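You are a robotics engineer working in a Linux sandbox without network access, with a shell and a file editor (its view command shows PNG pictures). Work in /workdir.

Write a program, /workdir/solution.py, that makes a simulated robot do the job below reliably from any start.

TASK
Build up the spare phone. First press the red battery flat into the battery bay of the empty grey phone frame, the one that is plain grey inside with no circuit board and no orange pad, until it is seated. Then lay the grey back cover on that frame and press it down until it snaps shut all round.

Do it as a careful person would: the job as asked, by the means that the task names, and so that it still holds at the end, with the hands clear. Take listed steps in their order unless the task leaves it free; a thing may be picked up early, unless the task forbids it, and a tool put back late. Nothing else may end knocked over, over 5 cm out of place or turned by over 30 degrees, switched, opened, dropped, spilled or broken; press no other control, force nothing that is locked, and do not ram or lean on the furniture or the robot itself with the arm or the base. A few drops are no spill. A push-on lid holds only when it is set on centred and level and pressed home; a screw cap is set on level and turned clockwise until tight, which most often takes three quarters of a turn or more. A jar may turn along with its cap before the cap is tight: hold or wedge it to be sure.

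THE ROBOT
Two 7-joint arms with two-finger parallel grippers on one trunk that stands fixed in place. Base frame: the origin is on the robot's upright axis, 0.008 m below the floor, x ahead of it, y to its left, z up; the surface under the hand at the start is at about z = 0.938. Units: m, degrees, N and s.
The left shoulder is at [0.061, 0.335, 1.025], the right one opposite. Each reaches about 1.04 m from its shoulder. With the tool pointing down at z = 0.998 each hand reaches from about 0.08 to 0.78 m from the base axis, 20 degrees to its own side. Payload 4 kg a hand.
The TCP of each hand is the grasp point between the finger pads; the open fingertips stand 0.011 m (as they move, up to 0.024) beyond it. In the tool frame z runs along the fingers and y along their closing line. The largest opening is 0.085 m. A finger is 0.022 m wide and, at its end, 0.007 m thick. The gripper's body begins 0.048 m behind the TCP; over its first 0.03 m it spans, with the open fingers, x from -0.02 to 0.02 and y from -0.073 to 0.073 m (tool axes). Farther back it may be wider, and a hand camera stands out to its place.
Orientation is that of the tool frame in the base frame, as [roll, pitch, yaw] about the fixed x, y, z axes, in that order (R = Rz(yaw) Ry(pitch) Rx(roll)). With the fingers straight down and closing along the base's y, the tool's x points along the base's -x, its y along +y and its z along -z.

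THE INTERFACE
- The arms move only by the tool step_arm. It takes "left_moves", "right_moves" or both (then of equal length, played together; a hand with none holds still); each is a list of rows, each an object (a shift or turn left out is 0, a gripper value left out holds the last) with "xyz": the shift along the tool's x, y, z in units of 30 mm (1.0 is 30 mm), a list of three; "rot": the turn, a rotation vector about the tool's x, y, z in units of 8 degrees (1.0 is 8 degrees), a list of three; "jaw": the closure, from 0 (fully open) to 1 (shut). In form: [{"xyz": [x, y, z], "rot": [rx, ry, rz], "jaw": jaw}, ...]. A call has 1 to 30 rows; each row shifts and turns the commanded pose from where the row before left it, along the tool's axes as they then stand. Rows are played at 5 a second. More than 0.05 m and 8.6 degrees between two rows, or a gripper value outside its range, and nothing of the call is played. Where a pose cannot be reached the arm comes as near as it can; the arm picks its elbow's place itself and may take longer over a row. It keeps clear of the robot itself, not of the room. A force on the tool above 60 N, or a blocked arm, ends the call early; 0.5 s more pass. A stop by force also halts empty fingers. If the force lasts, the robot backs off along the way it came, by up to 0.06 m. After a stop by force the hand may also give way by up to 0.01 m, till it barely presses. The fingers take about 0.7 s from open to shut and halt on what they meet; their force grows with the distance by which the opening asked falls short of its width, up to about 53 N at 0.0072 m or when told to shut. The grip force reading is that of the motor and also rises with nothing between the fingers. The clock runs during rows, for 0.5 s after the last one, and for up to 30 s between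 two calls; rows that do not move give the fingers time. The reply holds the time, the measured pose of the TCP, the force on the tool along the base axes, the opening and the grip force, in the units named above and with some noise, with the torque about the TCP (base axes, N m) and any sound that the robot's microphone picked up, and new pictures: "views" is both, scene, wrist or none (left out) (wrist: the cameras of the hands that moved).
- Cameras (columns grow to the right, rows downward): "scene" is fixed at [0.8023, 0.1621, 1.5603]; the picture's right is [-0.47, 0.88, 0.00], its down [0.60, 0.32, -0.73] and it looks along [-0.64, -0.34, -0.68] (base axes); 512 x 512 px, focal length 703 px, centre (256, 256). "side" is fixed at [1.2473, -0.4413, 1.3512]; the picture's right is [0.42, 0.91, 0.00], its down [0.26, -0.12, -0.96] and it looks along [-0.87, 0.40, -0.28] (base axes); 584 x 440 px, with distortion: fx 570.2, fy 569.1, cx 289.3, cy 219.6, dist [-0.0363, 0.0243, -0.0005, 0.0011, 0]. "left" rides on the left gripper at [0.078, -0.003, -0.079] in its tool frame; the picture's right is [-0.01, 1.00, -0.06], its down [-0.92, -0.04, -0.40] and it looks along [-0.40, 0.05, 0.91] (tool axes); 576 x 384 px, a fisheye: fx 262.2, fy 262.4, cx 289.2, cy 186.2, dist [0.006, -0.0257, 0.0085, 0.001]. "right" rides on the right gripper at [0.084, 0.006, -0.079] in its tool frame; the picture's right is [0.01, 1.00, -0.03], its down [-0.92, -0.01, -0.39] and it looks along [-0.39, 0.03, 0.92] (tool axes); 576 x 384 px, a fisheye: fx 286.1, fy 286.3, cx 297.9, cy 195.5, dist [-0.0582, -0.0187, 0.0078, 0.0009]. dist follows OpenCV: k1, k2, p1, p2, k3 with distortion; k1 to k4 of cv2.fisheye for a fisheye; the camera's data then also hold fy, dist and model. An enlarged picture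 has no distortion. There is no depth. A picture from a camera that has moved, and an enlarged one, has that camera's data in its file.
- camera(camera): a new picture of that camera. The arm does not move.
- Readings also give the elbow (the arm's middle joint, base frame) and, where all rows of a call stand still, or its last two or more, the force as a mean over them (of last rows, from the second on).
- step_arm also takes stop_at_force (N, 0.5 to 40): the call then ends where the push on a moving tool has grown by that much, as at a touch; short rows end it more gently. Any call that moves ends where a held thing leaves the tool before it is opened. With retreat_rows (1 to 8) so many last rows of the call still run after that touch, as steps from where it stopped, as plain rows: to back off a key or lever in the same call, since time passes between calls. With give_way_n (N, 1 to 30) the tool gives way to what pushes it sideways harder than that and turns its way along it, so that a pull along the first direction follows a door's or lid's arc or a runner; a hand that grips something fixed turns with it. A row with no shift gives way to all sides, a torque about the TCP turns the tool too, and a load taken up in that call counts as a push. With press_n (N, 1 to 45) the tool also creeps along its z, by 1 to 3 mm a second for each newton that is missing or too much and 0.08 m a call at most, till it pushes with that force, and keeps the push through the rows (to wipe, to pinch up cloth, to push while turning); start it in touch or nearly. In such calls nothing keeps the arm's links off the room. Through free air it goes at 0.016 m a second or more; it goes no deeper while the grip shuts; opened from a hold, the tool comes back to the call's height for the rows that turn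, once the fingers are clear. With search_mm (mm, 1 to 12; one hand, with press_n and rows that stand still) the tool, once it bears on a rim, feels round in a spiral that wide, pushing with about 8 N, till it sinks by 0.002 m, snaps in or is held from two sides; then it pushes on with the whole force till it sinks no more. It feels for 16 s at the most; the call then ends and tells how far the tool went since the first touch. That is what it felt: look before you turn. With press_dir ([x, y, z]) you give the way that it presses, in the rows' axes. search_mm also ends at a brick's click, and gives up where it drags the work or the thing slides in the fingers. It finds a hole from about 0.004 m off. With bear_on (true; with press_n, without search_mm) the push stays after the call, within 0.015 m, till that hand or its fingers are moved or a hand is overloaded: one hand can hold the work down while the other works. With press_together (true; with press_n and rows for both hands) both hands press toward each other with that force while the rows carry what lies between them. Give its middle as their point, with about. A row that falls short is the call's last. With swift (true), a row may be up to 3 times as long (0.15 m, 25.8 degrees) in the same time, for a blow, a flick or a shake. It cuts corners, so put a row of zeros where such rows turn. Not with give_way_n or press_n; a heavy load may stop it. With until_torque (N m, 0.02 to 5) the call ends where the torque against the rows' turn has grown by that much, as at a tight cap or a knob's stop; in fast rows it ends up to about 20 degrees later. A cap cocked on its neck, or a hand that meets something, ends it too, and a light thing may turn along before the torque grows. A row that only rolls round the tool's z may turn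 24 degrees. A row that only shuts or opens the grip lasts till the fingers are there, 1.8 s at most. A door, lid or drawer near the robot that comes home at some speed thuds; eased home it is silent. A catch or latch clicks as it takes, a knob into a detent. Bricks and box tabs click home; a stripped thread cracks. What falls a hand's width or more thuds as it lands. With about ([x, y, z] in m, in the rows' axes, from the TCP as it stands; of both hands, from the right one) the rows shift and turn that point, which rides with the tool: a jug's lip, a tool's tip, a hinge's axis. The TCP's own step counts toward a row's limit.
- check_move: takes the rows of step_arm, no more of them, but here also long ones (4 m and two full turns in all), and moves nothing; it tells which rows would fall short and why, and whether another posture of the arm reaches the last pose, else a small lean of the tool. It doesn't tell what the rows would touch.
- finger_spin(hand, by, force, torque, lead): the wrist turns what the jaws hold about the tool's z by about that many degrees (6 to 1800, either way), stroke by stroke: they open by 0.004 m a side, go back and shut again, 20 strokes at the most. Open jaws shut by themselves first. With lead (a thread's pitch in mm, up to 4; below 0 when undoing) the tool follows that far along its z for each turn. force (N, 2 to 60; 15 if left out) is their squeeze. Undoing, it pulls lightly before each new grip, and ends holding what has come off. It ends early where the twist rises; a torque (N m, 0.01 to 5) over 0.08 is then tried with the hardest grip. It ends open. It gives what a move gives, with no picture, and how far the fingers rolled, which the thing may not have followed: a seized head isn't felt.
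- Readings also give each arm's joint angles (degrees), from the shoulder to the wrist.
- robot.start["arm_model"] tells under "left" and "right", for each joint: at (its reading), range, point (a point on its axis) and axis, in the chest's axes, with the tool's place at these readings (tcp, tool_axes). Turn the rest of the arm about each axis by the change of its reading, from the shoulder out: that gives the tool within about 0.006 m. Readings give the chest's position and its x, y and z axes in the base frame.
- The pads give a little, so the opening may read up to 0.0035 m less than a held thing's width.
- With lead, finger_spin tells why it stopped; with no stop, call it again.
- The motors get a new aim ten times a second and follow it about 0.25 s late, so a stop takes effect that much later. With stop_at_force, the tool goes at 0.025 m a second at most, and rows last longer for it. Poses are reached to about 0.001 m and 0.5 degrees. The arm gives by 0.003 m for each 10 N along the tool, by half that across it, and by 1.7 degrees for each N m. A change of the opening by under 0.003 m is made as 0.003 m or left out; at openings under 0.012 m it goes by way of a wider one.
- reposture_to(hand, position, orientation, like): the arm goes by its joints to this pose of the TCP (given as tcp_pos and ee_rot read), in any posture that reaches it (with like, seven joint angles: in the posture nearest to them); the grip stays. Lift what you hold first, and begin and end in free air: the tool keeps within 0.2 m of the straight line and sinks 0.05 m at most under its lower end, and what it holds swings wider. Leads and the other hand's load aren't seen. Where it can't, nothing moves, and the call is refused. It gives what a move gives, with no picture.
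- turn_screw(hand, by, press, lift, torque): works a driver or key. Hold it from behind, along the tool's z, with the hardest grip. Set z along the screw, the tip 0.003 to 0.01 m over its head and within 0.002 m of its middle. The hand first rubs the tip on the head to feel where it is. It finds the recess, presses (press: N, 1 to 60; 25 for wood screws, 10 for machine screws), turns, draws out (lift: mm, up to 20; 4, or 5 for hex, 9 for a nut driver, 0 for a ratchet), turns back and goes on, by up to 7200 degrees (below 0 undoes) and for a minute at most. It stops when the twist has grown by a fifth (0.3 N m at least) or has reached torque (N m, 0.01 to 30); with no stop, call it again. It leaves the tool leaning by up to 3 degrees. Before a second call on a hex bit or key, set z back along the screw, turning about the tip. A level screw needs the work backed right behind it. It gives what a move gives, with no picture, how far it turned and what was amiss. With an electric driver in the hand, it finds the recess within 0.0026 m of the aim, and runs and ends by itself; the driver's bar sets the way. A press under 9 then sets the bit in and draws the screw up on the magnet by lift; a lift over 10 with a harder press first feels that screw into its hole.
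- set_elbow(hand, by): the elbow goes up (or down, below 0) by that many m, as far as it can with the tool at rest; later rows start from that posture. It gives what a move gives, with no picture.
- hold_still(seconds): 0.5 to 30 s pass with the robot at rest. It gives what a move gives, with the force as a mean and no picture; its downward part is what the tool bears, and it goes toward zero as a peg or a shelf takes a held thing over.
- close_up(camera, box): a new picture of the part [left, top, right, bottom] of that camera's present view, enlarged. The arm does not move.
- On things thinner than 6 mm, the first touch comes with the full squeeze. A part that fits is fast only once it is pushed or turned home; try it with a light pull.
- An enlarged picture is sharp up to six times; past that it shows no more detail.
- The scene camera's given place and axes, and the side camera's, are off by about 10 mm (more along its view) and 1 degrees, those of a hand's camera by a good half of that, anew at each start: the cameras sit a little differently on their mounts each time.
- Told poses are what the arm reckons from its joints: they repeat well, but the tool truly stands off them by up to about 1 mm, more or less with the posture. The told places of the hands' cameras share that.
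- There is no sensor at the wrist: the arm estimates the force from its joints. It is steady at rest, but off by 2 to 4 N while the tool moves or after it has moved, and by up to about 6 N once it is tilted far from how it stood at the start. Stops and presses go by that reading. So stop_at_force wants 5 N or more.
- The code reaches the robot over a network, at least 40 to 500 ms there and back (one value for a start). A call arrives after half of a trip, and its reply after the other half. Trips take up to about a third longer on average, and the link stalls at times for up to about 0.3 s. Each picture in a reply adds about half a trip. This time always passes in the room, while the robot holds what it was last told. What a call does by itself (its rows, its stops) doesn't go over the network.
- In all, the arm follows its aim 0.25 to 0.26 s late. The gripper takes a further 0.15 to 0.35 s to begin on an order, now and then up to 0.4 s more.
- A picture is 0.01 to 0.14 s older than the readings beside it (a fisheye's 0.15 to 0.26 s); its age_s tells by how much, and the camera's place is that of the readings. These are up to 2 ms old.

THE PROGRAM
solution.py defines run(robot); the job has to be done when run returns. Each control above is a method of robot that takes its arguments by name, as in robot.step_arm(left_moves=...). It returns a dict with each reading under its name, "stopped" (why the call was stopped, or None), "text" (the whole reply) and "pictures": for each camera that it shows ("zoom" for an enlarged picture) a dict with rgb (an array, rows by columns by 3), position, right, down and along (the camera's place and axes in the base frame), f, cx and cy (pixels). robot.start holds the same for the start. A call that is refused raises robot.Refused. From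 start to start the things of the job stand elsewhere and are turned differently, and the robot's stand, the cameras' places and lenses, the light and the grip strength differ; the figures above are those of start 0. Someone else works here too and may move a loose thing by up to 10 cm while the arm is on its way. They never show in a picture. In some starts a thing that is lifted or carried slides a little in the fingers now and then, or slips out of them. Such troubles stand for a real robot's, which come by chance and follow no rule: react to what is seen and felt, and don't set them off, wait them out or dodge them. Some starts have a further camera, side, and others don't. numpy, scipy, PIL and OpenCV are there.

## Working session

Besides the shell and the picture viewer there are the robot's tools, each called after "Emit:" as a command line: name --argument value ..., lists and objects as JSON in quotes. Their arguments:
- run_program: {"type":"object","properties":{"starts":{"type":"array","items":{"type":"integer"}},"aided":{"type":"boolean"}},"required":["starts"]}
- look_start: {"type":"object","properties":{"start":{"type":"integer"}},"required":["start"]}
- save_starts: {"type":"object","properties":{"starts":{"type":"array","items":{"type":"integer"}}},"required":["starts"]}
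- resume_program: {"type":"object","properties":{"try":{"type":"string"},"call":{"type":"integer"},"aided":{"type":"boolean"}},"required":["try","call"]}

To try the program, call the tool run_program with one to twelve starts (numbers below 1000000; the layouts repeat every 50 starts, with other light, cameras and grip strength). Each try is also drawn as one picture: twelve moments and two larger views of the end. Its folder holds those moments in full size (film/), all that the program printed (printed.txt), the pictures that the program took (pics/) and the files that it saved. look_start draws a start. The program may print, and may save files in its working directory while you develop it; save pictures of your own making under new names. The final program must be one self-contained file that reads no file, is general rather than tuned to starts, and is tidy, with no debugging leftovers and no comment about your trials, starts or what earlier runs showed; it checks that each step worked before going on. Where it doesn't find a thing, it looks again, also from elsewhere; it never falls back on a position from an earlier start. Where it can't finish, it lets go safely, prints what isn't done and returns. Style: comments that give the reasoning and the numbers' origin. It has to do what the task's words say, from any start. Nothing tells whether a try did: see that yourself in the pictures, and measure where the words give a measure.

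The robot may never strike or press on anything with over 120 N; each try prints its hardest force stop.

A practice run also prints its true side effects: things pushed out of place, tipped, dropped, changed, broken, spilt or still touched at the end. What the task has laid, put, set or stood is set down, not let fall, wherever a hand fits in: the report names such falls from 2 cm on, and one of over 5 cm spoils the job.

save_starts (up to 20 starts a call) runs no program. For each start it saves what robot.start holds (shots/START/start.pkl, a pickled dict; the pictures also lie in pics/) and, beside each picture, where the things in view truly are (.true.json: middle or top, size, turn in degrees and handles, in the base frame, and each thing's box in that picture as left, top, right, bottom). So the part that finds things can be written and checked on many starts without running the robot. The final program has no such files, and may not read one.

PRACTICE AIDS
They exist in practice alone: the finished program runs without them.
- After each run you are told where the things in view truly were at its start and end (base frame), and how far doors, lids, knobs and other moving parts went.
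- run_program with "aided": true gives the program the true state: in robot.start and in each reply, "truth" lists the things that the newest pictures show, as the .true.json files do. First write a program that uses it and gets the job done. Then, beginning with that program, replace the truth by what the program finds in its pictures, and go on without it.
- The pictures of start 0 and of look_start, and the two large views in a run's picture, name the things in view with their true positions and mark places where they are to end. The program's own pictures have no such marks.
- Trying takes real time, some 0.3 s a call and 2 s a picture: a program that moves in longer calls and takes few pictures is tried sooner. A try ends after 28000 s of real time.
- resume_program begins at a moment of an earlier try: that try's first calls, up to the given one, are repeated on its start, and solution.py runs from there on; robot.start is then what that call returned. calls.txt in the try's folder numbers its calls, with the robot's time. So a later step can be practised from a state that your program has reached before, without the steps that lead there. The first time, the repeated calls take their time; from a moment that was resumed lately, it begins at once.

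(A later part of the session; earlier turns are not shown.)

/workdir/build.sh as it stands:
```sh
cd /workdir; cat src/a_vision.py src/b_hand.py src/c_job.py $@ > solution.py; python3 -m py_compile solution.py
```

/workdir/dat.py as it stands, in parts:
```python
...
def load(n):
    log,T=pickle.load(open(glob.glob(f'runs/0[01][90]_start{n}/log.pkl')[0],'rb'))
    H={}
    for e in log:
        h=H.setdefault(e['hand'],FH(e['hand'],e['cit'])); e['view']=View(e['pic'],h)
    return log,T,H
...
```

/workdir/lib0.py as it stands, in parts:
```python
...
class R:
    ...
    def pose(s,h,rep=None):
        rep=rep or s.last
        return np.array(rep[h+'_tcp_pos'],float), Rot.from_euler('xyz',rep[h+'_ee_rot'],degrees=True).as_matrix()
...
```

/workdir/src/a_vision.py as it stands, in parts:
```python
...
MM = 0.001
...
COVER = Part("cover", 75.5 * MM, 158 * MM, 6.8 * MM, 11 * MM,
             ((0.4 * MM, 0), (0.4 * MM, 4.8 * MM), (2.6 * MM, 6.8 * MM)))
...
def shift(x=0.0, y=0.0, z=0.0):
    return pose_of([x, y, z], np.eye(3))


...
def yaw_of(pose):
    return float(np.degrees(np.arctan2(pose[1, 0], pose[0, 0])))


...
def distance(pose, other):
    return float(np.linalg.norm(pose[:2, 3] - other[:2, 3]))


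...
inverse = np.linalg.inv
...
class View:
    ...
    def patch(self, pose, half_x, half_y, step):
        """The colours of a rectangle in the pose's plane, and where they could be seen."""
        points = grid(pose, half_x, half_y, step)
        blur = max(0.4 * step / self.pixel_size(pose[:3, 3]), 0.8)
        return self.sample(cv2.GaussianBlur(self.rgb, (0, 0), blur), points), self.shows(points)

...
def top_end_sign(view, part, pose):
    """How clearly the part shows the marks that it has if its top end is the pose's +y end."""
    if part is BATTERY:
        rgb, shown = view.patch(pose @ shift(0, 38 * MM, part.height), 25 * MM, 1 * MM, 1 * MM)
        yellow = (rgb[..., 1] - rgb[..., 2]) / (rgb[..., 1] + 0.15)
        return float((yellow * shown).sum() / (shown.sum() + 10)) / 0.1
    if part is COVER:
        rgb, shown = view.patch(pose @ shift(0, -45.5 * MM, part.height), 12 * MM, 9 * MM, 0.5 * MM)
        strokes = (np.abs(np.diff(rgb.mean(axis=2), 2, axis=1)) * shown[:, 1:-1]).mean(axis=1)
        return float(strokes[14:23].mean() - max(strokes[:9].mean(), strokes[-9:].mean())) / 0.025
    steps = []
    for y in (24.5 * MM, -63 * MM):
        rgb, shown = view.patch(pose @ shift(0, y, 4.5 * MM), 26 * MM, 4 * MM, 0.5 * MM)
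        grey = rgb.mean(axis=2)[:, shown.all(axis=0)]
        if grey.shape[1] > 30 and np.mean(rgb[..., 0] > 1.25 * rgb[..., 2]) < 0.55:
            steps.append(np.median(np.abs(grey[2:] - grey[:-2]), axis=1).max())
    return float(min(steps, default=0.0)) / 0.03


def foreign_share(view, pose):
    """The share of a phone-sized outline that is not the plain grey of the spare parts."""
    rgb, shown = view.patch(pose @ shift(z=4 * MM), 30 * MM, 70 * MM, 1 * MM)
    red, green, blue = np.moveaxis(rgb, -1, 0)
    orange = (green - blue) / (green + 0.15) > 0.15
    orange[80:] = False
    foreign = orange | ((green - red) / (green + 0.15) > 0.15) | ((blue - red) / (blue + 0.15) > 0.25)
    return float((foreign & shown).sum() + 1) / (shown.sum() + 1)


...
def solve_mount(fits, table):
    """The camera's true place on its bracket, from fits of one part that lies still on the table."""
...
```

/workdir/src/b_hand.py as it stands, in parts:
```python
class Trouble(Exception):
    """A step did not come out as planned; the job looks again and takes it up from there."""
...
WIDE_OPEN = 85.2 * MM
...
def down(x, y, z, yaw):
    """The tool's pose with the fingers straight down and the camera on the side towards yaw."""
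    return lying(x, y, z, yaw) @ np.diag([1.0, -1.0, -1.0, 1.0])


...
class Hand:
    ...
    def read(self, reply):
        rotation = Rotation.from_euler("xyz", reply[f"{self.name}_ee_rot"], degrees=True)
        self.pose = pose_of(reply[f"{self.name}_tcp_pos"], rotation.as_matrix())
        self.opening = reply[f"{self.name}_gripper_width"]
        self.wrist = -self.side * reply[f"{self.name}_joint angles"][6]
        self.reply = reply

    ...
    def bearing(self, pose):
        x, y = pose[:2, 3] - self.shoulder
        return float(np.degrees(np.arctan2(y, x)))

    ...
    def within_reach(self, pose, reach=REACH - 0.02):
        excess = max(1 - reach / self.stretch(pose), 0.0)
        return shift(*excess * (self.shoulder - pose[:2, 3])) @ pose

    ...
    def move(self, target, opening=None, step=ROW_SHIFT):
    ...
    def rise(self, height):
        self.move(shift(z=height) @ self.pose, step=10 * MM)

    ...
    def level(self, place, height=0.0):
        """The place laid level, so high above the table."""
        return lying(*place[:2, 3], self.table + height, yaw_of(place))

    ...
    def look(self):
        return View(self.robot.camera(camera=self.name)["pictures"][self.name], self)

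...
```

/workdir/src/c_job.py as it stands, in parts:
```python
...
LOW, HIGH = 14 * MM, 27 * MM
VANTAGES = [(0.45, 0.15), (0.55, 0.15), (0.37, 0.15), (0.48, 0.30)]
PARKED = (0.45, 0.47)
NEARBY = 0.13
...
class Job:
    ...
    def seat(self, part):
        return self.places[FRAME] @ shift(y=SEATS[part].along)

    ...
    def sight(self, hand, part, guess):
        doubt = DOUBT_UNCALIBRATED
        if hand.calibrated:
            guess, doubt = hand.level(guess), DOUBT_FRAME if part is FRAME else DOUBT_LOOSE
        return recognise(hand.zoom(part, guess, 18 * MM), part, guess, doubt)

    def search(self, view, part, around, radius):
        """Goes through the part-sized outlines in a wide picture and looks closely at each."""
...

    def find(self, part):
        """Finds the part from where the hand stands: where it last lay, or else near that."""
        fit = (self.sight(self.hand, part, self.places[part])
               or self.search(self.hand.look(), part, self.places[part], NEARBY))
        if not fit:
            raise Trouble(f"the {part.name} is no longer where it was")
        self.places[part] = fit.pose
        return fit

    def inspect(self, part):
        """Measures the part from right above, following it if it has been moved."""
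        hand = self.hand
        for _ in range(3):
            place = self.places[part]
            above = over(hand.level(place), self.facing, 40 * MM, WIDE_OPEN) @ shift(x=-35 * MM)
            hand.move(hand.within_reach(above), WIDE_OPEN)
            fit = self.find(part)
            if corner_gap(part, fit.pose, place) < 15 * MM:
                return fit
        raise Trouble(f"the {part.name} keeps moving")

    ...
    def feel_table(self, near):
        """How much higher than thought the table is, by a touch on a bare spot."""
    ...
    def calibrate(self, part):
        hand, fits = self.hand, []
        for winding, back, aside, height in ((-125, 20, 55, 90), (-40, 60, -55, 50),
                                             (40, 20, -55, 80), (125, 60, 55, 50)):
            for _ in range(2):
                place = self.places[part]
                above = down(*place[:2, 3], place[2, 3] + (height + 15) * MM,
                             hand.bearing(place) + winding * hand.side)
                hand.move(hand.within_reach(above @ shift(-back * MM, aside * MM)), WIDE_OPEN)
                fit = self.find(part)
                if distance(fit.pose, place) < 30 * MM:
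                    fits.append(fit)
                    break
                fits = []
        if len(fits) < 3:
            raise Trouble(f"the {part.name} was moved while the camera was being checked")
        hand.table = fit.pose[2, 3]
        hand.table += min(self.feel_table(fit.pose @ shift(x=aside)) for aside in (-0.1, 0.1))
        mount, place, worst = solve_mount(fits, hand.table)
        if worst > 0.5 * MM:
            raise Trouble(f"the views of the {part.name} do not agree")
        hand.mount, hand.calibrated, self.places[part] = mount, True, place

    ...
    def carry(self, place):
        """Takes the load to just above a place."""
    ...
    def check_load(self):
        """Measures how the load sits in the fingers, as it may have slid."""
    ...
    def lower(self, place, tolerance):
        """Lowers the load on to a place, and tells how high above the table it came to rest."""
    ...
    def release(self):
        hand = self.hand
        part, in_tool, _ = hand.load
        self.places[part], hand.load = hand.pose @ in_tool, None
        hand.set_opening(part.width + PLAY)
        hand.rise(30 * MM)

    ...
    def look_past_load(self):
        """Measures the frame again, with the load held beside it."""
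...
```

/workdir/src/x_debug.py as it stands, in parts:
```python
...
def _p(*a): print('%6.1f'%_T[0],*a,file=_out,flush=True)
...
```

```bash
cd /workdir && python3 - <<'E'
s=open('src/a_vision.py').read()
a=s.index('    steps = []\n'); b=s.index('def foreign_share')
s=s[:a]+'''    for y in (24.5 * MM, -63 * MM):
        rgb, shown = view.patch(pose @ shift(0, y, 4.5 * MM), 26 * MM, 4 * MM, 0.5 * MM)
        grey = np.log(rgb.mean(axis=2) + 0.1)[:, shown.all(axis=0)]
        if grey.shape[1] > 30 and np.mean(rgb[..., 0] > 1.25 * rgb[..., 2]) < 0.55:
            return float(np.abs(np.median(grey[2:] - grey[:-2], axis=1)).max()) / 0.1
    return 0.0


'''+s[b:]
open('src/a_vision.py','w').write(s)

s=open('src/c_job.py').read()
a=s.index('        hand, fits = self.hand, []\n'); b=s.index('        hand.table = fit.pose[2, 3]\n')
s=s[:a]+'''        hand, fits = self.hand, {}
        for stand in CALIBRATION_STANDS + CALIBRATION_STANDS[::-1]:
            if len(fits) == 4 or stand in fits:
                continue
            winding, back, aside, height = stand
            place = self.places[part]
            above = down(*place[:2, 3], place[2, 3] + height * MM, hand.bearing(place) + winding * hand.side)
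            hand.move(hand.within_reach(above @ shift(-back * MM, aside * MM)), WIDE_OPEN)
            fit = self.look_for(part)
            if fit and distance(fit.pose, place) < 25 * MM:
                fits[stand] = fit
            elif fit:
                fits.clear()
        if len(fits) < 3:
            raise Trouble(f"the {part.name} was not seen from enough sides to check the camera")
        place = self.places[part]
'''+s[b:]
s=s.replace('''        hand.table = fit.pose[2, 3]
        hand.table += min(self.feel_table(fit.pose @ shift(x=aside))''','''        hand.table = place[2, 3]
        hand.table += min(self.feel_table(place @ shift(x=aside))''')
s=s.replace("solve_mount(fits, hand.table)","solve_mount(list(fits.values()), hand.table)")
a=s.index('    def find(self, part):'); b=s.index('    def inspect(self, part):')
s=s[:a]+'''    def look_for(self, part):
        """Looks for the part from where the hand stands: where it last lay, or else near that."""
        fit = (self.sight(self.hand, part, self.places[part])
               or self.search(self.hand.look(), part, self.places[part], NEARBY))
        if fit:
            self.places[part] = fit.pose
        return fit

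    def find(self, part):
        fit = self.look_for(part)
        if not fit:
            raise Trouble(f"the {part.name} is no longer where it was")
        return fit

'''+s[b:]
s=s.replace("PARKED = (0.45","CALIBRATION_STANDS = [(-125, 20, 55, 105), (-40, 35, -55, 75), (40, 20, -55, 95), (125, 35, 55, 75),\n                      (80, 40, 0, 110), (-80, 40, 0, 110)]\nPARKED = (0.45")
open('src/c_job.py','w').write(s)
E
cat > src/e_tol.py <<'E'

_lay0=Job.lay
_K=[0]
_OFF=[(0,0),(0,1.0),(0,-1.0),(.9,0),(-.9,0),(0,.6),(0,-.6),(.5,0),(-.5,0),(0,1.4),(0,-1.4),(1.3,0),(-1.3,0),(0,0),(0,.8),(0,-.8),(.7,0),(-.7,0)]
def _lay(self,part,from_above):
    hand=self.hand
    while part is COVER and _K[0]<len(_OFF):
        x,y=_OFF[_K[0]]; _K[0]+=1
        self.look_past_load(); self.carry(self.seat(part)); self.check_load()
        snaps=hand.snaps
        h=self.lower(self.seat(part)@shift(x*MM,y*MM),0.35*MM)
        d=inverse(hand.level(self.seat(part)))@hand.pose@hand.load.in_tool
        _p('TRIAL want %.1f %.1f got %.2f %.2f yaw %.2f h %.2f'%(x,y,*d[:2,3]*1e3,yaw_of(d),h*1e3),hand.reply[hand.name+'_torque'],hand.reply[hand.name+'_ft_force'])
        if hand.snaps>snaps: return self.release()
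        hand.rise(LOW-h)
    return _lay0(self,part,None)
Job.lay=_lay
E
sh build.sh src/e_tol.py src/x_debug.py
```

```text
(no output)
```

Emit:
run_program --starts '[0,4,12]'

```text
start 0: the program ran to its end; ended at 587 s after 346 calls; force stops 0; side effects: none; picture: runs/019_start0/film.png
truly, at the start (base frame, m): spare phone frame middle [0.42, -0.027, 0.941], turned -96.0 degrees; grey back cover middle [0.446, -0.195, 0.941], turned -175.0 degrees; red phone battery middle [0.425, 0.13, 0.94], turned 87.0 degrees; scrap shield can middle [0.603, 0.082, 0.946], turned 106.0 degrees; scrap shield can middle [0.598, 0.063, 0.946], turned -134.0 degrees; steel scrap dish middle [0.606, 0.071, 0.947], turned 106.0 degrees; battery bracket middle [0.603, -0.119, 0.945], turned to 0.0 degrees (shut 0.0, open 95.0); scrap shield can middle [0.617, 0.069, 0.946], turned -14.0 degrees; black phone under repair middle [0.625, -0.123, 0.941], turned 139.0 degrees; corroded green board middle [0.62, 0.233, 0.939], turned -174.0 degrees; green phone battery middle [0.638, -0.108, 0.942], turned 139.0 degrees; cleaner start button middle [0.705, 0.197, 1.011], slid to -0.0 (shut 0.0, open 0.003); phone power key middle [0.57, -0.377, 0.941], slid to -0.0 (shut 0.0, open 0.001); black back cover middle [0.609, -0.361, 0.942], turned 173.0 degrees; hot plate dial middle [0.706, 0.025, 0.996], turned to 0.0 degrees (shut 0.0, open 90.0); customer phone middle [0.609, -0.361, 0.941], turned 173.0 degrees
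truly, at the end (base frame, m): spare phone frame middle [0.492, -0.023, 0.941], turned -97.0 degrees; alcohol dispenser dish middle [0.61, -0.499, 1.023], slid to -0.0 (shut 0.0, open 0.005); alcohol dispenser middle [0.61, -0.499, 0.977], turned 94.0 degrees; black back cover middle [0.609, -0.361, 0.942], turned 173.0 degrees; customer phone middle [0.609, -0.361, 0.941], turned 173.0 degrees; blue opening pick middle [0.746, -0.451, 0.948], turned 106.0 degrees; corroded green board middle [0.62, 0.233, 0.939], turned -174.0 degrees; phone middle frame middle [0.732, -0.356, 0.95], turned 179.0 degrees; coin vibration motor middle [0.711, -0.287, 0.952], turned 179.0 degrees; soldering iron lead middle [0.689, 0.67, 0.942]; small steel strip middle [0.728, -0.288, 0.952], turned 179.0 degrees; cleaner start button middle [0.705, 0.197, 1.011], slid to -0.0 (shut 0.0, open 0.003); small green antenna board middle [0.747, -0.288, 0.952], turned 179.0 degrees; curing lamp button middle [0.815, 0.352, 1.007], slid to -0.0 (shut 0.0, open 0.003); blue keypad board middle [0.813, -0.512, 0.95], turned 100.0 degrees; charging port board middle [0.796, -0.36, 0.948], turned 74.0 degrees
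truly, parts that move: battery bracket turns from 0 (shut) to 95 (open) degrees: 0 at the start, 0 to 0 on the way, 0 at the end; cleaner start button slides from 0 (shut) to 3 (open) mm: -0 at the start, -0 to -0 on the way, -0 at the end; phone power key slides from 0 (shut) to 1 (open) mm: -0 at the start, -0 to -0 on the way, -0 at the end; hot plate dial turns from 0 (shut) to 90 (open) degrees: 0 at the start, 0 to 0 on the way, 0 at the end; alcohol dispenser dish slides from 0 (shut) to 5 (open) mm: -0 at the start, -0 to -0 on the way, -0 at the end; curing lamp button slides from 0 (shut) to 3 (open) mm: -0 at the start, -0 to -0 on the way, -0 at the end; bracket screw turns from 0 (shut) to 720 (open) degrees: 0 at the start, 0 to 0 on the way, 0 at the end
The battery is pressed home.
Looking again: the cover does not sit properly in the fingers.
The cover is pressed home.

start 4: the program ran to its end; ended at 431 s after 266 calls; force stops 0; side effects: none; picture: runs/019_start4/film.png
truly, at the start (base frame, m): spare phone frame middle [0.404, -0.061, 0.924], turned 167.0 degrees; red phone battery middle [0.483, 0.094, 0.923], turned 80.0 degrees; grey back cover middle [0.488, -0.242, 0.925], turned -166.0 degrees; scrap shield can middle [0.634, 0.099, 0.929], turned -127.0 degrees; scrap shield can middle [0.636, 0.118, 0.929], turned 113.0 degrees; steel scrap dish middle [0.64, 0.108, 0.931], turned 113.0 degrees; scrap shield can middle [0.651, 0.106, 0.929], turned -7.0 degrees; corroded green board middle [0.668, 0.203, 0.922], turned 172.0 degrees; cleaner start button middle [0.747, 0.168, 0.994], slid to -0.0 (shut 0.0, open 0.003); battery bracket middle [0.654, -0.181, 0.928], turned to 0.0 degrees (shut 0.0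, open 95.0); green phone battery middle [0.652, -0.144, 0.925], turned -144.0 degrees; black phone under repair middle [0.664, -0.161, 0.925], turned -144.0 degrees
truly, at the end (base frame, m): spare phone frame middle [0.404, -0.062, 0.924], turned 167.0 degrees; alcohol dispenser dish middle [0.612, -0.539, 1.007], slid to -0.0 (shut 0.0, open 0.005); alcohol dispenser middle [0.612, -0.539, 0.96], turned 113.0 degrees; black back cover middle [0.656, -0.391, 0.925], turned -172.0 degrees; customer phone middle [0.656, -0.391, 0.924], turned -172.0 degrees; soldering iron lead middle [0.719, 0.64, 0.925]; phone middle frame middle [0.788, -0.384, 0.933], turned -179.0 degrees; blue opening pick middle [0.804, -0.479, 0.931], turned 108.0 degrees; corroded green board middle [0.668, 0.203, 0.922], turned 172.0 degrees; battery bracket middle [0.654, -0.181, 0.928], turned to 0.0 degrees (shut 0.0, open 95.0)
truly, parts that move: cleaner start button slides from 0 (shut) to 3 (open) mm: -0 at the start, -0 to -0 on the way, -0 at the end; battery bracket turns from 0 (shut) to 95 (open) degrees: 0 at the start, 0 to 0 on the way, 0 at the end; hot plate dial turns from 0 (shut) to 90 (open) degrees: 0 at the start, 0 to 0 on the way, 0 at the end; alcohol dispenser dish slides from 0 (shut) to 5 (open) mm: -0 at the start, -0 to -0 on the way, -0 at the end; phone power key slides from 0 (shut) to 1 (open) mm: -0 at the start, -0 to -0 on the way, -0 at the end; bracket screw turns from 0 (shut) to 720 (open) degrees: 0 at the start, 0 to 0 on the way, 0 at the end
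Looking again: the battery slipped out of the fingers.
Looking again: the battery slipped out of the fingers.
Looking again: the battery slipped out of the fingers.
Looking again: the battery slipped out of the fingers.
The battery is pressed home.
Looking again: the cover slipped out of the fingers.
Looking again: the cover is no longer where it was.
Looking again: the cover is no longer where it was.
Looking again: the cover is no longer where it was.
Looking again: the cover is no longer where it was.
Not done: the cover is not pressed home.

start 12: the program ran to its end; ended at 467 s after 308 calls; force stops 0; side effects: none; picture: runs/019_start12/film.png
truly, at the start (base frame, m): spare phone frame middle [0.572, 0.218, 0.939], turned -1.0 degrees; grey back cover middle [0.551, -0.159, 0.939], turned 168.0 degrees; red phone battery middle [0.483, 0.18, 0.938], turned 108.0 degrees; battery bracket middle [0.7, -0.067, 0.943], turned to 0.0 degrees (shut 0.0, open 95.0); green phone battery middle [0.688, -0.032, 0.94], turned -127.0 degrees; black phone under repair middle [0.703, -0.044, 0.939], turned -127.0 degrees; black back cover middle [0.739, -0.267, 0.94], turned -169.0 degrees; customer phone middle [0.739, -0.267, 0.939], turned -169.0 degrees; corroded green board middle [0.654, 0.316, 0.937], turned -178.0 degrees; scrap shield can middle [0.663, 0.181, 0.944], turned -143.0 degrees; scrap shield can middle [0.67, 0.198, 0.944], turned 97.0 degrees; steel scrap dish middle [0.672, 0.187, 0.945], turned 97.0 degrees; scrap shield can middle [0.682, 0.183, 0.944], turned -23.0 degrees; cleaner start button middle [0.736, 0.29, 1.009], slid to -0.0 (shut 0.0, open 0.003); alcohol dispenser dish middle [0.726, -0.438, 1.021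], slid to -0.0 (shut 0.0, open 0.005); hot plate dial middle [0.768, 0.121, 0.994], turned to 0.0 degrees (shut 0.0, open 90.0)
truly, at the end (base frame, m): spare phone frame middle [0.57, 0.219, 0.939], turned 1.0 degrees; alcohol dispenser dish middle [0.726, -0.438, 1.021], slid to -0.0 (shut 0.0, open 0.005); alcohol dispenser middle [0.726, -0.438, 0.975], turned 87.0 degrees; corroded green board middle [0.654, 0.316, 0.937], turned -178.0 degrees; grey back cover middle [0.57, 0.219, 0.94], turned 1.0 degrees; cleaner start button middle [0.736, 0.29, 1.009], slid to -0.0 (shut 0.0, open 0.003); red phone battery middle [0.571, 0.199, 0.94], turned 1.0 degrees; scrap shield can middle [0.67, 0.198, 0.944], turned 97.0 degrees; black back cover middle [0.739, -0.267, 0.94], turned -169.0 degrees; soldering iron lead middle [0.657, 0.759, 0.94]; customer phone middle [0.739, -0.267, 0.939], turned -169.0 degrees; scrap shield can middle [0.663, 0.181, 0.944], turned -143.0 degrees; steel scrap dish middle [0.672, 0.187, 0.945], turned 97.0 degrees; cleaner lid middle [0.844, 0.343, 1.031], turned to -0.0 degrees (shut 0.0, open 100.0)
truly, parts that move: battery bracket turns from 0 (shut) to 95 (open) degrees: 0 at the start, 0 to 0 on the way, 0 at the end; cleaner start button slides from 0 (shut) to 3 (open) mm: -0 at the start, -0 to -0 on the way, -0 at the end; alcohol dispenser dish slides from 0 (shut) to 5 (open) mm: -0 at the start, -0 to -0 on the way, -0 at the end; hot plate dial turns from 0 (shut) to 90 (open) degrees: 0 at the start, 0 to 0 on the way, 0 at the end; cleaner lid turns from 0 (shut) to 100 (open) degrees: -0 at the start, -0 to -0 on the way, -0 at the end; curing lamp button slides from 0 (shut) to 3 (open) mm: -0 at the start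, -0 to -0 on the way, -0 at the end; curing lamp tray slides from 0 (shut) to 175 (open) mm: 0 at the start, 0 to 0 on the way, 0 at the end
The battery is pressed home.
The cover is pressed home.
```

```bash
cd /workdir && for n in 0 12 4; do echo == $n; sed -n '/battery is pressed/,$p' runs/019_start$n/dbg.txt | grep -E "TRIAL|PRINT|snap|feel|check_load" | cut -c1-150; done; sed -n '/cover slipped/,$p' runs/019_start4/dbg.txt | head -30 | cut -c1-150
```

```text
== 0
 129.8 PRINT The battery is pressed home.
 202.9 check_load change [-0.13  2.07  0.48] [-0.33 -0.14  0.18]
 213.8 TRIAL want 0.0 0.0 got 0.15 -0.06 yaw -0.09 h 3.72 [0.11, 0.01, -0.07] [0.3, 0.0, 0.0]
 221.1 check_load change [-0.17  1.12  0.68] [ 0.2   0.15 -0.3 ]
 231.1 TRIAL want 0.0 1.0 got -0.12 0.72 yaw 0.26 h 6.93 [0.12, 0.22, 0.02] [0.8, -0.5, 0.6]
 237.7 check_load change [-0.1   1.24  0.29] [-0.36  0.08 -0.11]
 243.0 TRIAL want 0.0 -1.0 got 0.29 -0.73 yaw -0.05 h 6.96 [-0.05, 0.16, 0.08] [0.4, 1.0, 0.8]
 250.7 check_load change [-0.04  0.46  0.15] [-0.92  0.04 -0.02]
 256.0 TRIAL want 0.9 0.0 got 0.36 -0.06 yaw 0.23 h 7.81 [-0.04, 0.12, -0.12] [1.5, -0.3, -0.4]
 263.1 check_load change [ 0.78 -0.39 -0.03] [-0.78 -0.24  1.08]
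 273.3 TRIAL want -0.9 0.0 got 0.01 0.32 yaw -0.05 h 7.36 [-0.18, 0.21, 0.08] [1.2, 0.6, 1.9]
 283.1 PRINT Looking again: the cover does not sit properly in the fingers.
 348.7 check_load change [0.01 2.07 0.26] [-0.93 -0.11 -0.03]
 355.6 TRIAL want 0.0 -0.6 got -0.05 -0.64 yaw 0.12 h 2.11 [0.04, 0.15, 0.04] [1.3, -0.1, 1.2]
 363.6 check_load change [-0.18  0.21  0.03] [-0.14  0.05 -0.27]
 373.6 TRIAL want 0.5 0.0 got 0.34 0.15 yaw -0.17 h 6.03 [-0.1, 0.26, 0.08] [1.9, 1.1, -0.1]
 381.3 check_load change [ 0.01 -0.02  0.02] [-0.15  0.02  0.01]
 387.3 TRIAL want -0.5 0.0 got -0.35 0.21 yaw -0.11 h 2.17 [0.09, 0.27, 0.0] [1.3, 0.1, -0.1]
 395.1 check_load change [ 0.02 -0.35 -0.06] [-0.04 -0.    0.06]
 401.1 TRIAL want 0.0 1.4 got -0.33 1.78 yaw -0.00 h 2.21 [-0.12, 0.14, -0.01] [-0.1, 1.0, 0.1]
 408.5 check_load change [ 0.   -0.11 -0.02] [ 0.02 -0.02  0.02]
 419.0 TRIAL want 0.0 -1.4 got -0.40 -0.93 yaw -0.29 h 2.50 [-0.02, 0.31, 0.13] [2.3, 0.8, 0.3]
 426.9 check_load change [-0.04  0.45  0.1 ] [-0.14  0.03 -0.04]
 434.8 TRIAL want 1.3 0.0 got 0.95 0.29 yaw 0.13 h 6.50 [0.07, 0.21, 0.03] [1.0, 0.4, 1.8]
 442.5 check_load change [-0.02  0.18  0.07] [-0.55  0.01 -0.01]
 446.8 TRIAL want -1.3 0.0 got -1.68 0.17 yaw 0.22 h 6.19 [-0.04, 0.01, 0.08] [0.8, 1.0, -0.2]
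 454.0 check_load change [ 0.02 -0.43 -0.05] [-0.52 -0.16  0.05]
 464.8 TRIAL want 0.0 0.0 got -0.20 -0.13 yaw 0.31 h 2.06 [-0.06, 0.21, 0.17] [1.5, 1.0, 0.1]
 472.6 check_load change [ 0.   -0.03  0.01] [-0.1   0.    0.02]
 477.7 TRIAL want 0.0 0.8 got -0.21 0.73 yaw 0.21 h 6.25 [0.06, 0.18, 0.08] [1.8, 0.7, 1.1]
 484.9 check_load change [ 0.08 -1.6  -0.28] [ 0.26 -0.02  0.12]
 489.8 TRIAL want 0.0 -0.8 got -0.59 -0.31 yaw 0.06 h 1.79 [0.0, 0.17, 0.06] [1.2, 0.8, 0.4]
 497.1 check_load change [0.   0.02 0.01] [-0.01 -0.    0.01]
 503.5 TRIAL want 0.7 0.0 got 0.68 0.50 yaw -0.33 h 1.60 [0.07, 0.32, 0.02] [2.0, 0.3, -0.1]
 510.8 check_load change [ 0.   -0.01  0.  ] [0.02 0.   0.01]
 516.2 TRIAL want -0.7 0.0 got -0.79 -0.11 yaw -0.16 h 5.40 [0.08, 0.13, 0.07] [0.8, 0.4, -1.3]
 522.9 check_load change [0.   0.03 0.01] [-0.18 -0.02  0.01]
 548.3 feel  [492.03 -23.91 939.44 y-96.54 t0.64] -> 8.50
 557.4 feel  [492.03 -23.91 939.44 y-96.54 t0.64] -> 8.40
 560.1    #333 step_arm 36 [0.4928, -0.0232, 0.9683] [-5.1, -4.7, 36.3] 0.0 [48.2, 33.8, 22.8, 76.2, -13.3, 71.8, -31.4] ['heard: snap']
 566.8 feel  [492.03 -23.91 939.44 y-96.54 t0.64] -> 7.30
 572.5 feel  [448.08 -18.87 939.91 y-96.54 t0.64] -> 7.10
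 578.6 feel  [535.97 -28.95 938.97 y-96.54 t0.64] -> 7.50
 580.3 PRINT The cover is pressed home.
== 12
 111.1 PRINT The battery is pressed home.
 212.0 check_load change [-0.04  0.67  0.07] [-0.46  0.11 -0.09]
 218.2 TRIAL want 0.0 0.0 got 0.42 -0.16 yaw -0.19 h 1.58 [-0.1, 0.14, 0.3] [0.3, 0.8, 1.4]
 223.1 check_load change [ 0.02 -0.01 -0.01] [0.   0.05 0.01]
 229.5 TRIAL want 0.0 1.0 got 0.60 0.41 yaw -0.16 h 1.87 [0.05, 0.31, 0.2] [1.7, -0.1, 0.9]
 234.5 check_load change [-0.02 -0.44  0.1 ] [-1.38 -0.07  0.  ]
 240.0 TRIAL want 0.0 -1.0 got 0.59 -1.23 yaw -0.01 h 1.58 [0.31, 0.17, 0.1] [0.9, -1.3, 0.0]
 244.9 check_load change [0.01 0.14 0.1 ] [0.44 0.05 0.03]
 251.7 TRIAL want 0.9 0.0 got 0.98 -0.02 yaw -0.05 h 5.98 [0.28, 0.22, 0.2] [0.7, -0.9, 1.6]
 256.4 check_load change [ 0.   -0.08  0.02] [0.04 0.02 0.01]
 262.7 TRIAL want -0.9 0.0 got -0.17 0.11 yaw -0.08 h 1.70 [-0.04, 0.2, 0.11] [1.0, 0.6, 1.4]
 267.6 check_load change [ 0.   -0.01  0.  ] [-0.    0.01  0.01]
 272.2 TRIAL want 0.0 0.6 got 0.27 0.67 yaw -0.18 h 6.00 [0.09, 0.09, 0.11] [0.7, 0.5, 0.5]
 277.0 check_load change [-0. -0. -0.] [-0.01 -0.    0.  ]
 280.7 TRIAL want 0.0 -0.6 got 0.24 -0.66 yaw -0.17 h 6.00 [-0.06, 0.13, 0.16] [0.1, 0.0, 1.5]
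 285.4 check_load change [-0.01  0.03 -0.01] [-0.02  0.01  0.  ]
 294.9 TRIAL want 0.5 0.0 got 0.30 -0.06 yaw 0.11 h 1.39 [0.22, 0.11, 0.1] [0.0, -0.6, 0.5]
 299.8 check_load change [0.02 0.06 0.  ] [-0.02  0.01  0.01]
 307.4 TRIAL want -0.5 0.0 got -1.11 0.31 yaw 0.01 h 1.69 [0.15, -0.02, 0.17] [-0.7, -0.1, 1.8]
 312.6 check_load change [-0.   -0.07 -0.01] [-0.04 -0.01  0.  ]
 316.4 TRIAL want 0.0 1.4 got -0.14 1.44 yaw -0.17 h 4.88 [-0.04, 0.14, 0.12] [0.1, 0.3, 0.6]
 321.2 check_load change [-0.   -0.04  0.07] [-0.67  0.01  0.  ]
 329.9 TRIAL want 0.0 -1.4 got 0.15 -1.61 yaw 0.26 h 5.36 [-0.04, 0.01, 0.11] [0.0, 1.2, 0.3]
 334.7 check_load change [-0.01  0.   -0.02] [-0.06  0.01  0.  ]
 343.7 TRIAL want 1.3 0.0 got 1.36 -0.17 yaw 0.20 h 5.75 [0.1, 0.12, 0.11] [0.8, -0.5, 1.1]
 348.5 check_load change [-0.  0. -0.] [-0.04  0.    0.01]
 357.4 TRIAL want -1.3 0.0 got -1.28 -0.27 yaw -0.06 h 5.85 [-0.07, 0.08, 0.07] [-0.2, 0.1, 2.0]
 362.2 check_load change [ 0.01 -0.01  0.01] [-0.15 -0.01  0.01]
 365.9 TRIAL want 0.0 0.0 got 0.49 -0.52 yaw -0.08 h 5.76 [0.22, -0.07, 0.11] [-0.6, -0.4, -0.3]
 370.6 check_load change [-0.  0.  0.] [-0.06 -0.    0.  ]
 379.3 TRIAL want 0.0 0.8 got -0.27 0.90 yaw -0.21 h 5.86 [-0.06, 0.03, 0.1] [0.2, 0.8, 0.8]
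 384.1 check_load change [0.01 0.   0.03] [-0.02  0.    0.01]
 388.5 TRIAL want 0.0 -0.8 got -0.31 -1.37 yaw 0.19 h 1.80 [-0.09, 0.18, 0.05] [1.3, 0.3, 1.8]
 393.5 check_load change [-0.    0.13  0.09] [0.64 0.02 0.02]
 402.3 TRIAL want 0.7 0.0 got 0.86 0.46 yaw 0.12 h 5.88 [-0.14, 0.22, 0.14] [0.9, 0.9, 0.7]
 407.1 check_load change [-0.   -0.06 -0.01] [ 0. -0.  0.]
 416.6 TRIAL want -0.7 0.0 got -0.33 -0.31 yaw 0.24 h 1.37 [0.25, 0.02, 0.07] [-0.1, -1.4, 0.8]
 421.6 check_load change [ 0.   -0.01 -0.  ] [-0.05 -0.    0.01]
 439.6 feel  [570.14 218.47 937.04 y1.04 t0.30] -> 8.80
 442.2    #296 step_arm 20 [0.5702, 0.2178, 0.9665] [-4.7, 1.0, 20.4] 0.0 [28.8, 33.6, 28.3, 78.2, -16.0, 71.6, -90.5] ['heard: snap']
 446.9 feel  [570.14 218.47 937.04 y1.04 t0.30] -> 7.50
 452.2 feel  [570.95 174.24 937.27 y1.04 t0.30] -> 7.40
 457.9 feel  [569.34 262.71 936.82 y1.04 t0.30] -> 7.60
 459.4 PRINT The cover is pressed home.
== 4
 245.1 PRINT The battery is pressed home.
 320.4 PRINT Looking again: the cover slipped out of the fingers.
 328.4 PRINT Looking again: the cover is no longer where it was.
 356.9 PRINT Looking again: the cover is no longer where it was.
 387.2 PRINT Looking again: the cover is no longer where it was.
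 419.5 PRINT Looking again: the cover is no longer where it was.
 419.5 PRINT Not done: the cover is not pressed home.
 320.4 PRINT Looking again: the cover slipped out of the fingers.
 320.4 > release 
 326.3 sight  right cover [402.85 -61.63 935.48 y167.30 t0.10] -> Fit(1.00 [411.99 -63.53 924.11 y167.05 t4.52])
 326.3 > call_up  (right -90) frame
 328.4    not recognised: log 37
 328.4 sight  right cover [411.99 -63.53 924.11 y167.05 t4.52] -> None
 328.4    not recognised: log 38
 328.4 sight  right cover [409.49 -61.03 925.85 y168.00 t0.00] -> None
 328.4    not recognised: log 39
 328.4 sight  right cover [361.99 -106.03 916.15 y81.00 t0.00] -> None
 328.4    not recognised: log 40
 328.4 sight  right cover [314.49 -193.53 925.85 y0.00 t0.00] -> None
 328.4    not recognised: log 41
 328.4 sight  right cover [439.49 -106.03 925.85 y81.00 t0.00] -> None
 328.4    not recognised: log 42
 328.4 sight  right cover [386.99 -3.53 916.15 y72.00 t0.00] -> None
 328.4    not recognised: log 43
 328.4 sight  right cover [281.99 -116.03 925.85 y72.00 t0.00] -> None
 328.4 PRINT Looking again: the cover is no longer where it was.
 328.4 > survey 
 341.0    not recognised: log 44
 341.0 sight  left frame [415.37 -66.81 921.00 y168.00 t0.00] -> None
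 341.0    not recognised: log 45
 341.0 sight  left frame [647.87 150.69 921.00 y174.00 t0.00] -> None
 341.0    not recognised: log 46
 341.0 sight  left frame [382.87 -14.31 921.00 y78.00 t0.00] -> None
 341.0    not recognised: log 47
 341.0 sight  left frame [365.37 -99.31 921.00 y75.00 t0.00] -> None
 341.0    not recognised: log 48
 341.0 sight  left frame [600.37 105.69 921.00 y90.00 t0.00] -> None
```

```bash
cd /workdir && awk '$1>176 && $1<350' runs/019_start0/dbg.txt | grep -vE "aim err|carry|look_past" | cut -c1-150; python3 lg.py 019_start0 | sed -n 17,45p | cut -c1-160
```

```text
 176.7 mount [ 1.82 -5.37  1.14] [-0.08  0.01 -0.13] ([499.89 -22.76 938.10 y-96.16 t0.00] 0.08)
 180.5 sight  right frame [499.89 -22.76 938.10 y-96.16 t0.00] -> Fit(1.00 [500.36 -22.90 938.06 y-96.23 t0.24])
 180.5 > pick  cover Fit(1.00 [500.36 -22.90 938.06 y-96.23 t0.24])
 183.9 sight  right cover [450.13 -197.48 942.78 y-174.83 t1.24] -> Fit(1.00 [446.05 -195.24 938.36 y-175.03 t0.30])
 190.9 touch 0.29
 195.8 > lay  cover Fit(1.00 [500.36 -22.90 938.06 y-96.23 t0.24])
 200.2 sight  right frame [500.36 -22.90 938.06 y-96.23 t0.24] -> Fit(1.00 [500.06 -22.57 937.91 y-96.23 t0.34])
 202.9 check_load change [-0.13  2.07  0.48] [-0.33 -0.14  0.18]
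 213.8       landed 0.15 -0.06 3.72 yaw -0.09
 213.8 lower  [500.06 -22.57 937.91 y-96.23 t0.34] 0.35 -> 3.72
 213.8 TRIAL want 0.0 0.0 got 0.15 -0.06 yaw -0.09 h 3.72 [0.11, 0.01, -0.07] [0.3, 0.0, 0.0]
 218.9 sight  right frame [500.06 -22.57 937.91 y-96.23 t0.34] -> Fit(1.00 [500.05 -22.56 938.18 y-96.18 t0.31])
 221.1 check_load change [-0.17  1.12  0.68] [ 0.2   0.15 -0.3 ]
 231.1       landed -0.12 -0.28 6.93 yaw 0.26
 231.1 lower  [501.04 -22.67 938.18 y-96.18 t0.31] 0.35 -> 6.93
 231.1 TRIAL want 0.0 1.0 got -0.12 0.72 yaw 0.26 h 6.93 [0.12, 0.22, 0.02] [0.8, -0.5, 0.6]
 235.5 sight  right frame [500.05 -22.56 938.18 y-96.18 t0.31] -> Fit(1.00 [500.22 -22.44 938.13 y-96.18 t0.32])
 237.7 check_load change [-0.1   1.24  0.29] [-0.36  0.08 -0.11]
 243.0       landed 0.29 0.27 6.96 yaw -0.05
 243.0 lower  [499.23 -22.34 938.14 y-96.18 t0.32] 0.35 -> 6.96
 243.0 TRIAL want 0.0 -1.0 got 0.29 -0.73 yaw -0.05 h 6.96 [-0.05, 0.16, 0.08] [0.4, 1.0, 0.8]
 248.0 sight  right frame [500.22 -22.44 938.13 y-96.18 t0.32] -> Fit(1.00 [500.01 -22.59 937.76 y-96.18 t0.34])
 250.7 check_load change [-0.04  0.46  0.15] [-0.92  0.04 -0.02]
 256.0       landed -0.54 -0.06 7.81 yaw 0.23
 256.0 lower  [499.91 -23.48 937.76 y-96.18 t0.34] 0.35 -> 7.81
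 256.0 TRIAL want 0.9 0.0 got 0.36 -0.06 yaw 0.23 h 7.81 [-0.04, 0.12, -0.12] [1.5, -0.3, -0.4]
 260.4 sight  right frame [500.01 -22.59 937.76 y-96.18 t0.34] -> Fit(1.00 [500.03 -22.59 937.83 y-96.22 t0.35])
 263.1 check_load change [ 0.78 -0.39 -0.03] [-0.78 -0.24  1.08]
 273.3       landed 0.91 0.32 7.36 yaw -0.05
 273.3 lower  [500.12 -21.70 937.83 y-96.22 t0.35] 0.35 -> 7.36
 273.3 TRIAL want -0.9 0.0 got 0.01 0.32 yaw -0.05 h 7.36 [-0.18, 0.21, 0.08] [1.2, 0.6, 1.9]
 278.8 sight  right frame [500.03 -22.59 937.83 y-96.22 t0.35] -> Fit(1.00 [500.10 -22.87 937.69 y-96.20 t0.30])
 281.5    not recognised: log 32
 283.1 PRINT Looking again: the cover does not sit properly in the fingers.
 283.1 free_place  cover [446.05 -195.24 938.10 y-175.03 t0.00] 16.00 (right) -> [446.05 -195.24 938.10 y-175.03 t0.00]
 291.1       landed -0.07 -0.01 2.12 yaw 0.07
 291.1 lower  [446.05 -195.24 938.10 y-175.03 t0.00] 3.00 -> 2.12
 291.1 > release 
 295.1 > survey 
 310.3    #167 reposture_to  [0.4501, -0.1498, 1.2034] [1.4, 0.3, -0.9] 0.0828 [23.4, 17.6, -1.9, 56.4, 0.4, 105.9, 150.4] []
 315.3 sight  left frame [498.67 -22.75 937.40 y84.00 t0.00] -> Fit(1.00 [499.69 -23.05 937.64 y-96.27 t0.05])
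 315.3 sight  right cover [446.36 -190.08 938.10 y3.00 t0.00] -> Fit(1.00 [446.04 -190.08 939.81 y-175.18 t1.34])
 315.3 > call_up  (right 90) frame
 327.2 sight  right frame [499.69 -23.05 937.64 y-96.27 t0.05] -> Fit(1.00 [500.09 -22.81 938.01 y-96.19 t0.26])
 327.2 > pick  cover Fit(1.00 [500.09 -22.81 938.01 y-96.19 t0.26])
 330.5 sight  right cover [446.04 -190.08 939.81 y-175.18 t1.34] -> Fit(1.00 [445.94 -189.61 938.28 y-175.56 t0.33])
 337.3 touch 0.39
 342.2 > lay  cover Fit(1.00 [500.09 -22.81 938.01 y-96.19 t0.26])
 346.5 sight  right frame [500.09 -22.81 938.01 y-96.19 t0.26] -> Fit(1.00 [500.04 -22.80 938.21 y-96.24 t0.32])
 348.7 check_load change [0.01 2.07 0.26] [-0.93 -0.11 -0.03]
16 145.5 right frame ((10, 10, 10, 2, 2, 5),) [503.09 -25.97 940.83 y-96.22 t0.26] [496.97 -26.68 940.85 y-96.28 t0.24]
17 149.3 right frame ((10, 10, 10, 2, 2, 5),) [496.97 -26.68 940.85 y-96.28 t0.24] [495.69 -20.60 940.92 y-96.31 t0.27]
18 153.1 right frame ((10, 10, 10, 2, 2, 5),) [495.69 -20.60 940.92 y-96.31 t0.27] [501.85 -18.47 940.94 y-96.29 t0.20]
19 180.5 right frame ((10, 10, 1.5, 0.3, 0.3, 5),) [499.89 -22.76 938.10 y-96.16 t0.00] [500.36 -22.90 938.06 y-96.23 t0.24]
20 183.9 right cover ((10, 10, 4, 2, 2, 5),) [450.13 -197.48 938.10 y-174.83 t0.00] [446.05 -195.24 938.36 y-175.03 t0.30]
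21 200.2 right frame ((10, 10, 1.5, 0.3, 0.3, 5),) [500.36 -22.90 938.10 y-96.23 t0.00] [500.06 -22.57 937.91 y-96.23 t0.34]
22 202.9 right cover ((1, 3, 1, 2, 0.4, 1),) [499.34 -23.29 964.70 y-96.23 t0.51] [501.42 -23.39 965.17 y-96.04 t0.78]
23 218.9 right frame ((10, 10, 1.5, 0.3, 0.3, 5),) [500.06 -22.57 938.10 y-96.23 t0.00] [500.05 -22.56 938.18 y-96.18 t0.31]
24 221.1 right cover ((1, 3, 1, 2, 0.4, 1),) [499.88 -22.42 965.12 y-96.26 t0.11] [501.01 -22.38 965.80 y-96.57 t0.22]
25 235.5 right frame ((10, 10, 1.5, 0.3, 0.3, 5),) [500.05 -22.56 938.10 y-96.18 t0.00] [500.22 -22.44 938.13 y-96.18 t0.32]
26 237.7 right cover ((1, 3, 1, 2, 0.4, 1),) [499.29 -21.78 965.62 y-95.95 t0.38] [500.52 -21.80 965.92 y-96.06 t0.09]
27 248.0 right frame ((10, 10, 1.5, 0.3, 0.3, 5),) [500.22 -22.44 938.10 y-96.18 t0.00] [500.01 -22.59 937.76 y-96.18 t0.34]
28 250.7 right cover ((1, 3, 1, 2, 0.4, 1),) [499.64 -22.81 965.31 y-96.27 t0.14] [500.11 -22.82 965.46 y-96.29 t0.78]
29 260.4 right frame ((10, 10, 1.5, 0.3, 0.3, 5),) [500.01 -22.59 938.10 y-96.18 t0.00] [500.03 -22.59 937.83 y-96.22 t0.35]
30 263.1 right cover ((1, 3, 1, 2, 0.4, 1),) [499.94 -23.06 964.51 y-96.29 t0.22] [499.47 -23.79 964.47 y-95.21 t0.60]
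31 278.8 right frame ((10, 10, 1.5, 0.3, 0.3, 5),) [500.03 -22.59 938.10 y-96.22 t0.00] [500.10 -22.87 937.69 y-96.20 t0.30]
32 281.5 right cover ((1, 3, 1, 2, 0.4, 1),) [500.81 -23.36 965.19 y-96.15 t0.27] None
33 315.3 left frame ((10, 10, 1.5, 0.3, 0.3, 5),) [498.67 -22.75 937.40 y84.00 t0.00] [499.69 -23.05 937.64 y-96.27 t0.05]
34 315.3 right cover ((10, 10, 4, 2, 2, 5),) [446.36 -190.08 938.10 y3.00 t0.00] [446.04 -190.08 939.81 y-175.18 t1.34]
35 327.2 right frame ((10, 10, 1.5, 0.3, 0.3, 5),) [499.69 -23.05 938.10 y-96.27 t0.00] [500.09 -22.81 938.01 y-96.19 t0.26]
36 330.5 right cover ((10, 10, 4, 2, 2, 5),) [446.04 -190.08 938.10 y-175.18 t0.00] [445.94 -189.61 938.28 y-175.56 t0.33]
37 346.5 right frame ((10, 10, 1.5, 0.3, 0.3, 5),) [500.09 -22.81 938.10 y-96.19 t0.00] [500.04 -22.80 938.21 y-96.24 t0.32]
38 348.7 right cover ((1, 3, 1, 2, 0.4, 1),) [499.02 -22.16 965.63 y-96.10 t0.05] [501.08 -22.39 965.89 y-96.13 t0.93]
39 361.3 right frame ((10, 10, 1.5, 0.3, 0.3, 5),) [500.04 -22.80 938.10 y-96.24 t0.00] [497.53 -22.53 938.57 y-96.12 t0.32]
40 363.6 right cover ((1, 3, 1, 2, 0.4, 1),) [497.68 -22.53 965.36 y-96.12 t0.25] [497.91 -22.37 965.40 y-96.39 t0.24]
41 379.1 right frame ((10, 10, 1.5, 0.3, 0.3, 5),) [497.53 -22.53 938.10 y-96.12 t0.00] [497.71 -23.17 938.46 y-95.98 t0.32]
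42 381.3 right cover ((1, 3, 1, 2, 0.4, 1),) [497.79 -22.85 965.40 y-95.63 t0.08] [497.77 -22.86 965.42 y-95.63 t0.15]
43 392.9 right frame ((10, 10, 1.5, 0.3, 0.3, 5),) [497.71 -23.17 938.10 y-95.98 t0.00] [495.90 -22.92 938.29 y-96.03 t0.32]
44 395.1 right cover ((1, 3, 1, 2, 0.4, 1),) [496.49 -23.47 964.74 y-96.19 t0.20] [496.14 -23.45 964.68 y-96.14 t0.20]
```

```bash
cd /workdir && python3 lg.py 019_start0 22 26 30 32 38 40
```

```text
  unrecognised; plain fit 0.8349514563106796 [499.73 -22.75 964.25 y-96.77 t0.11] [-1.112566590309143, 0.10252097621560097] 0.00011625203441060219
```

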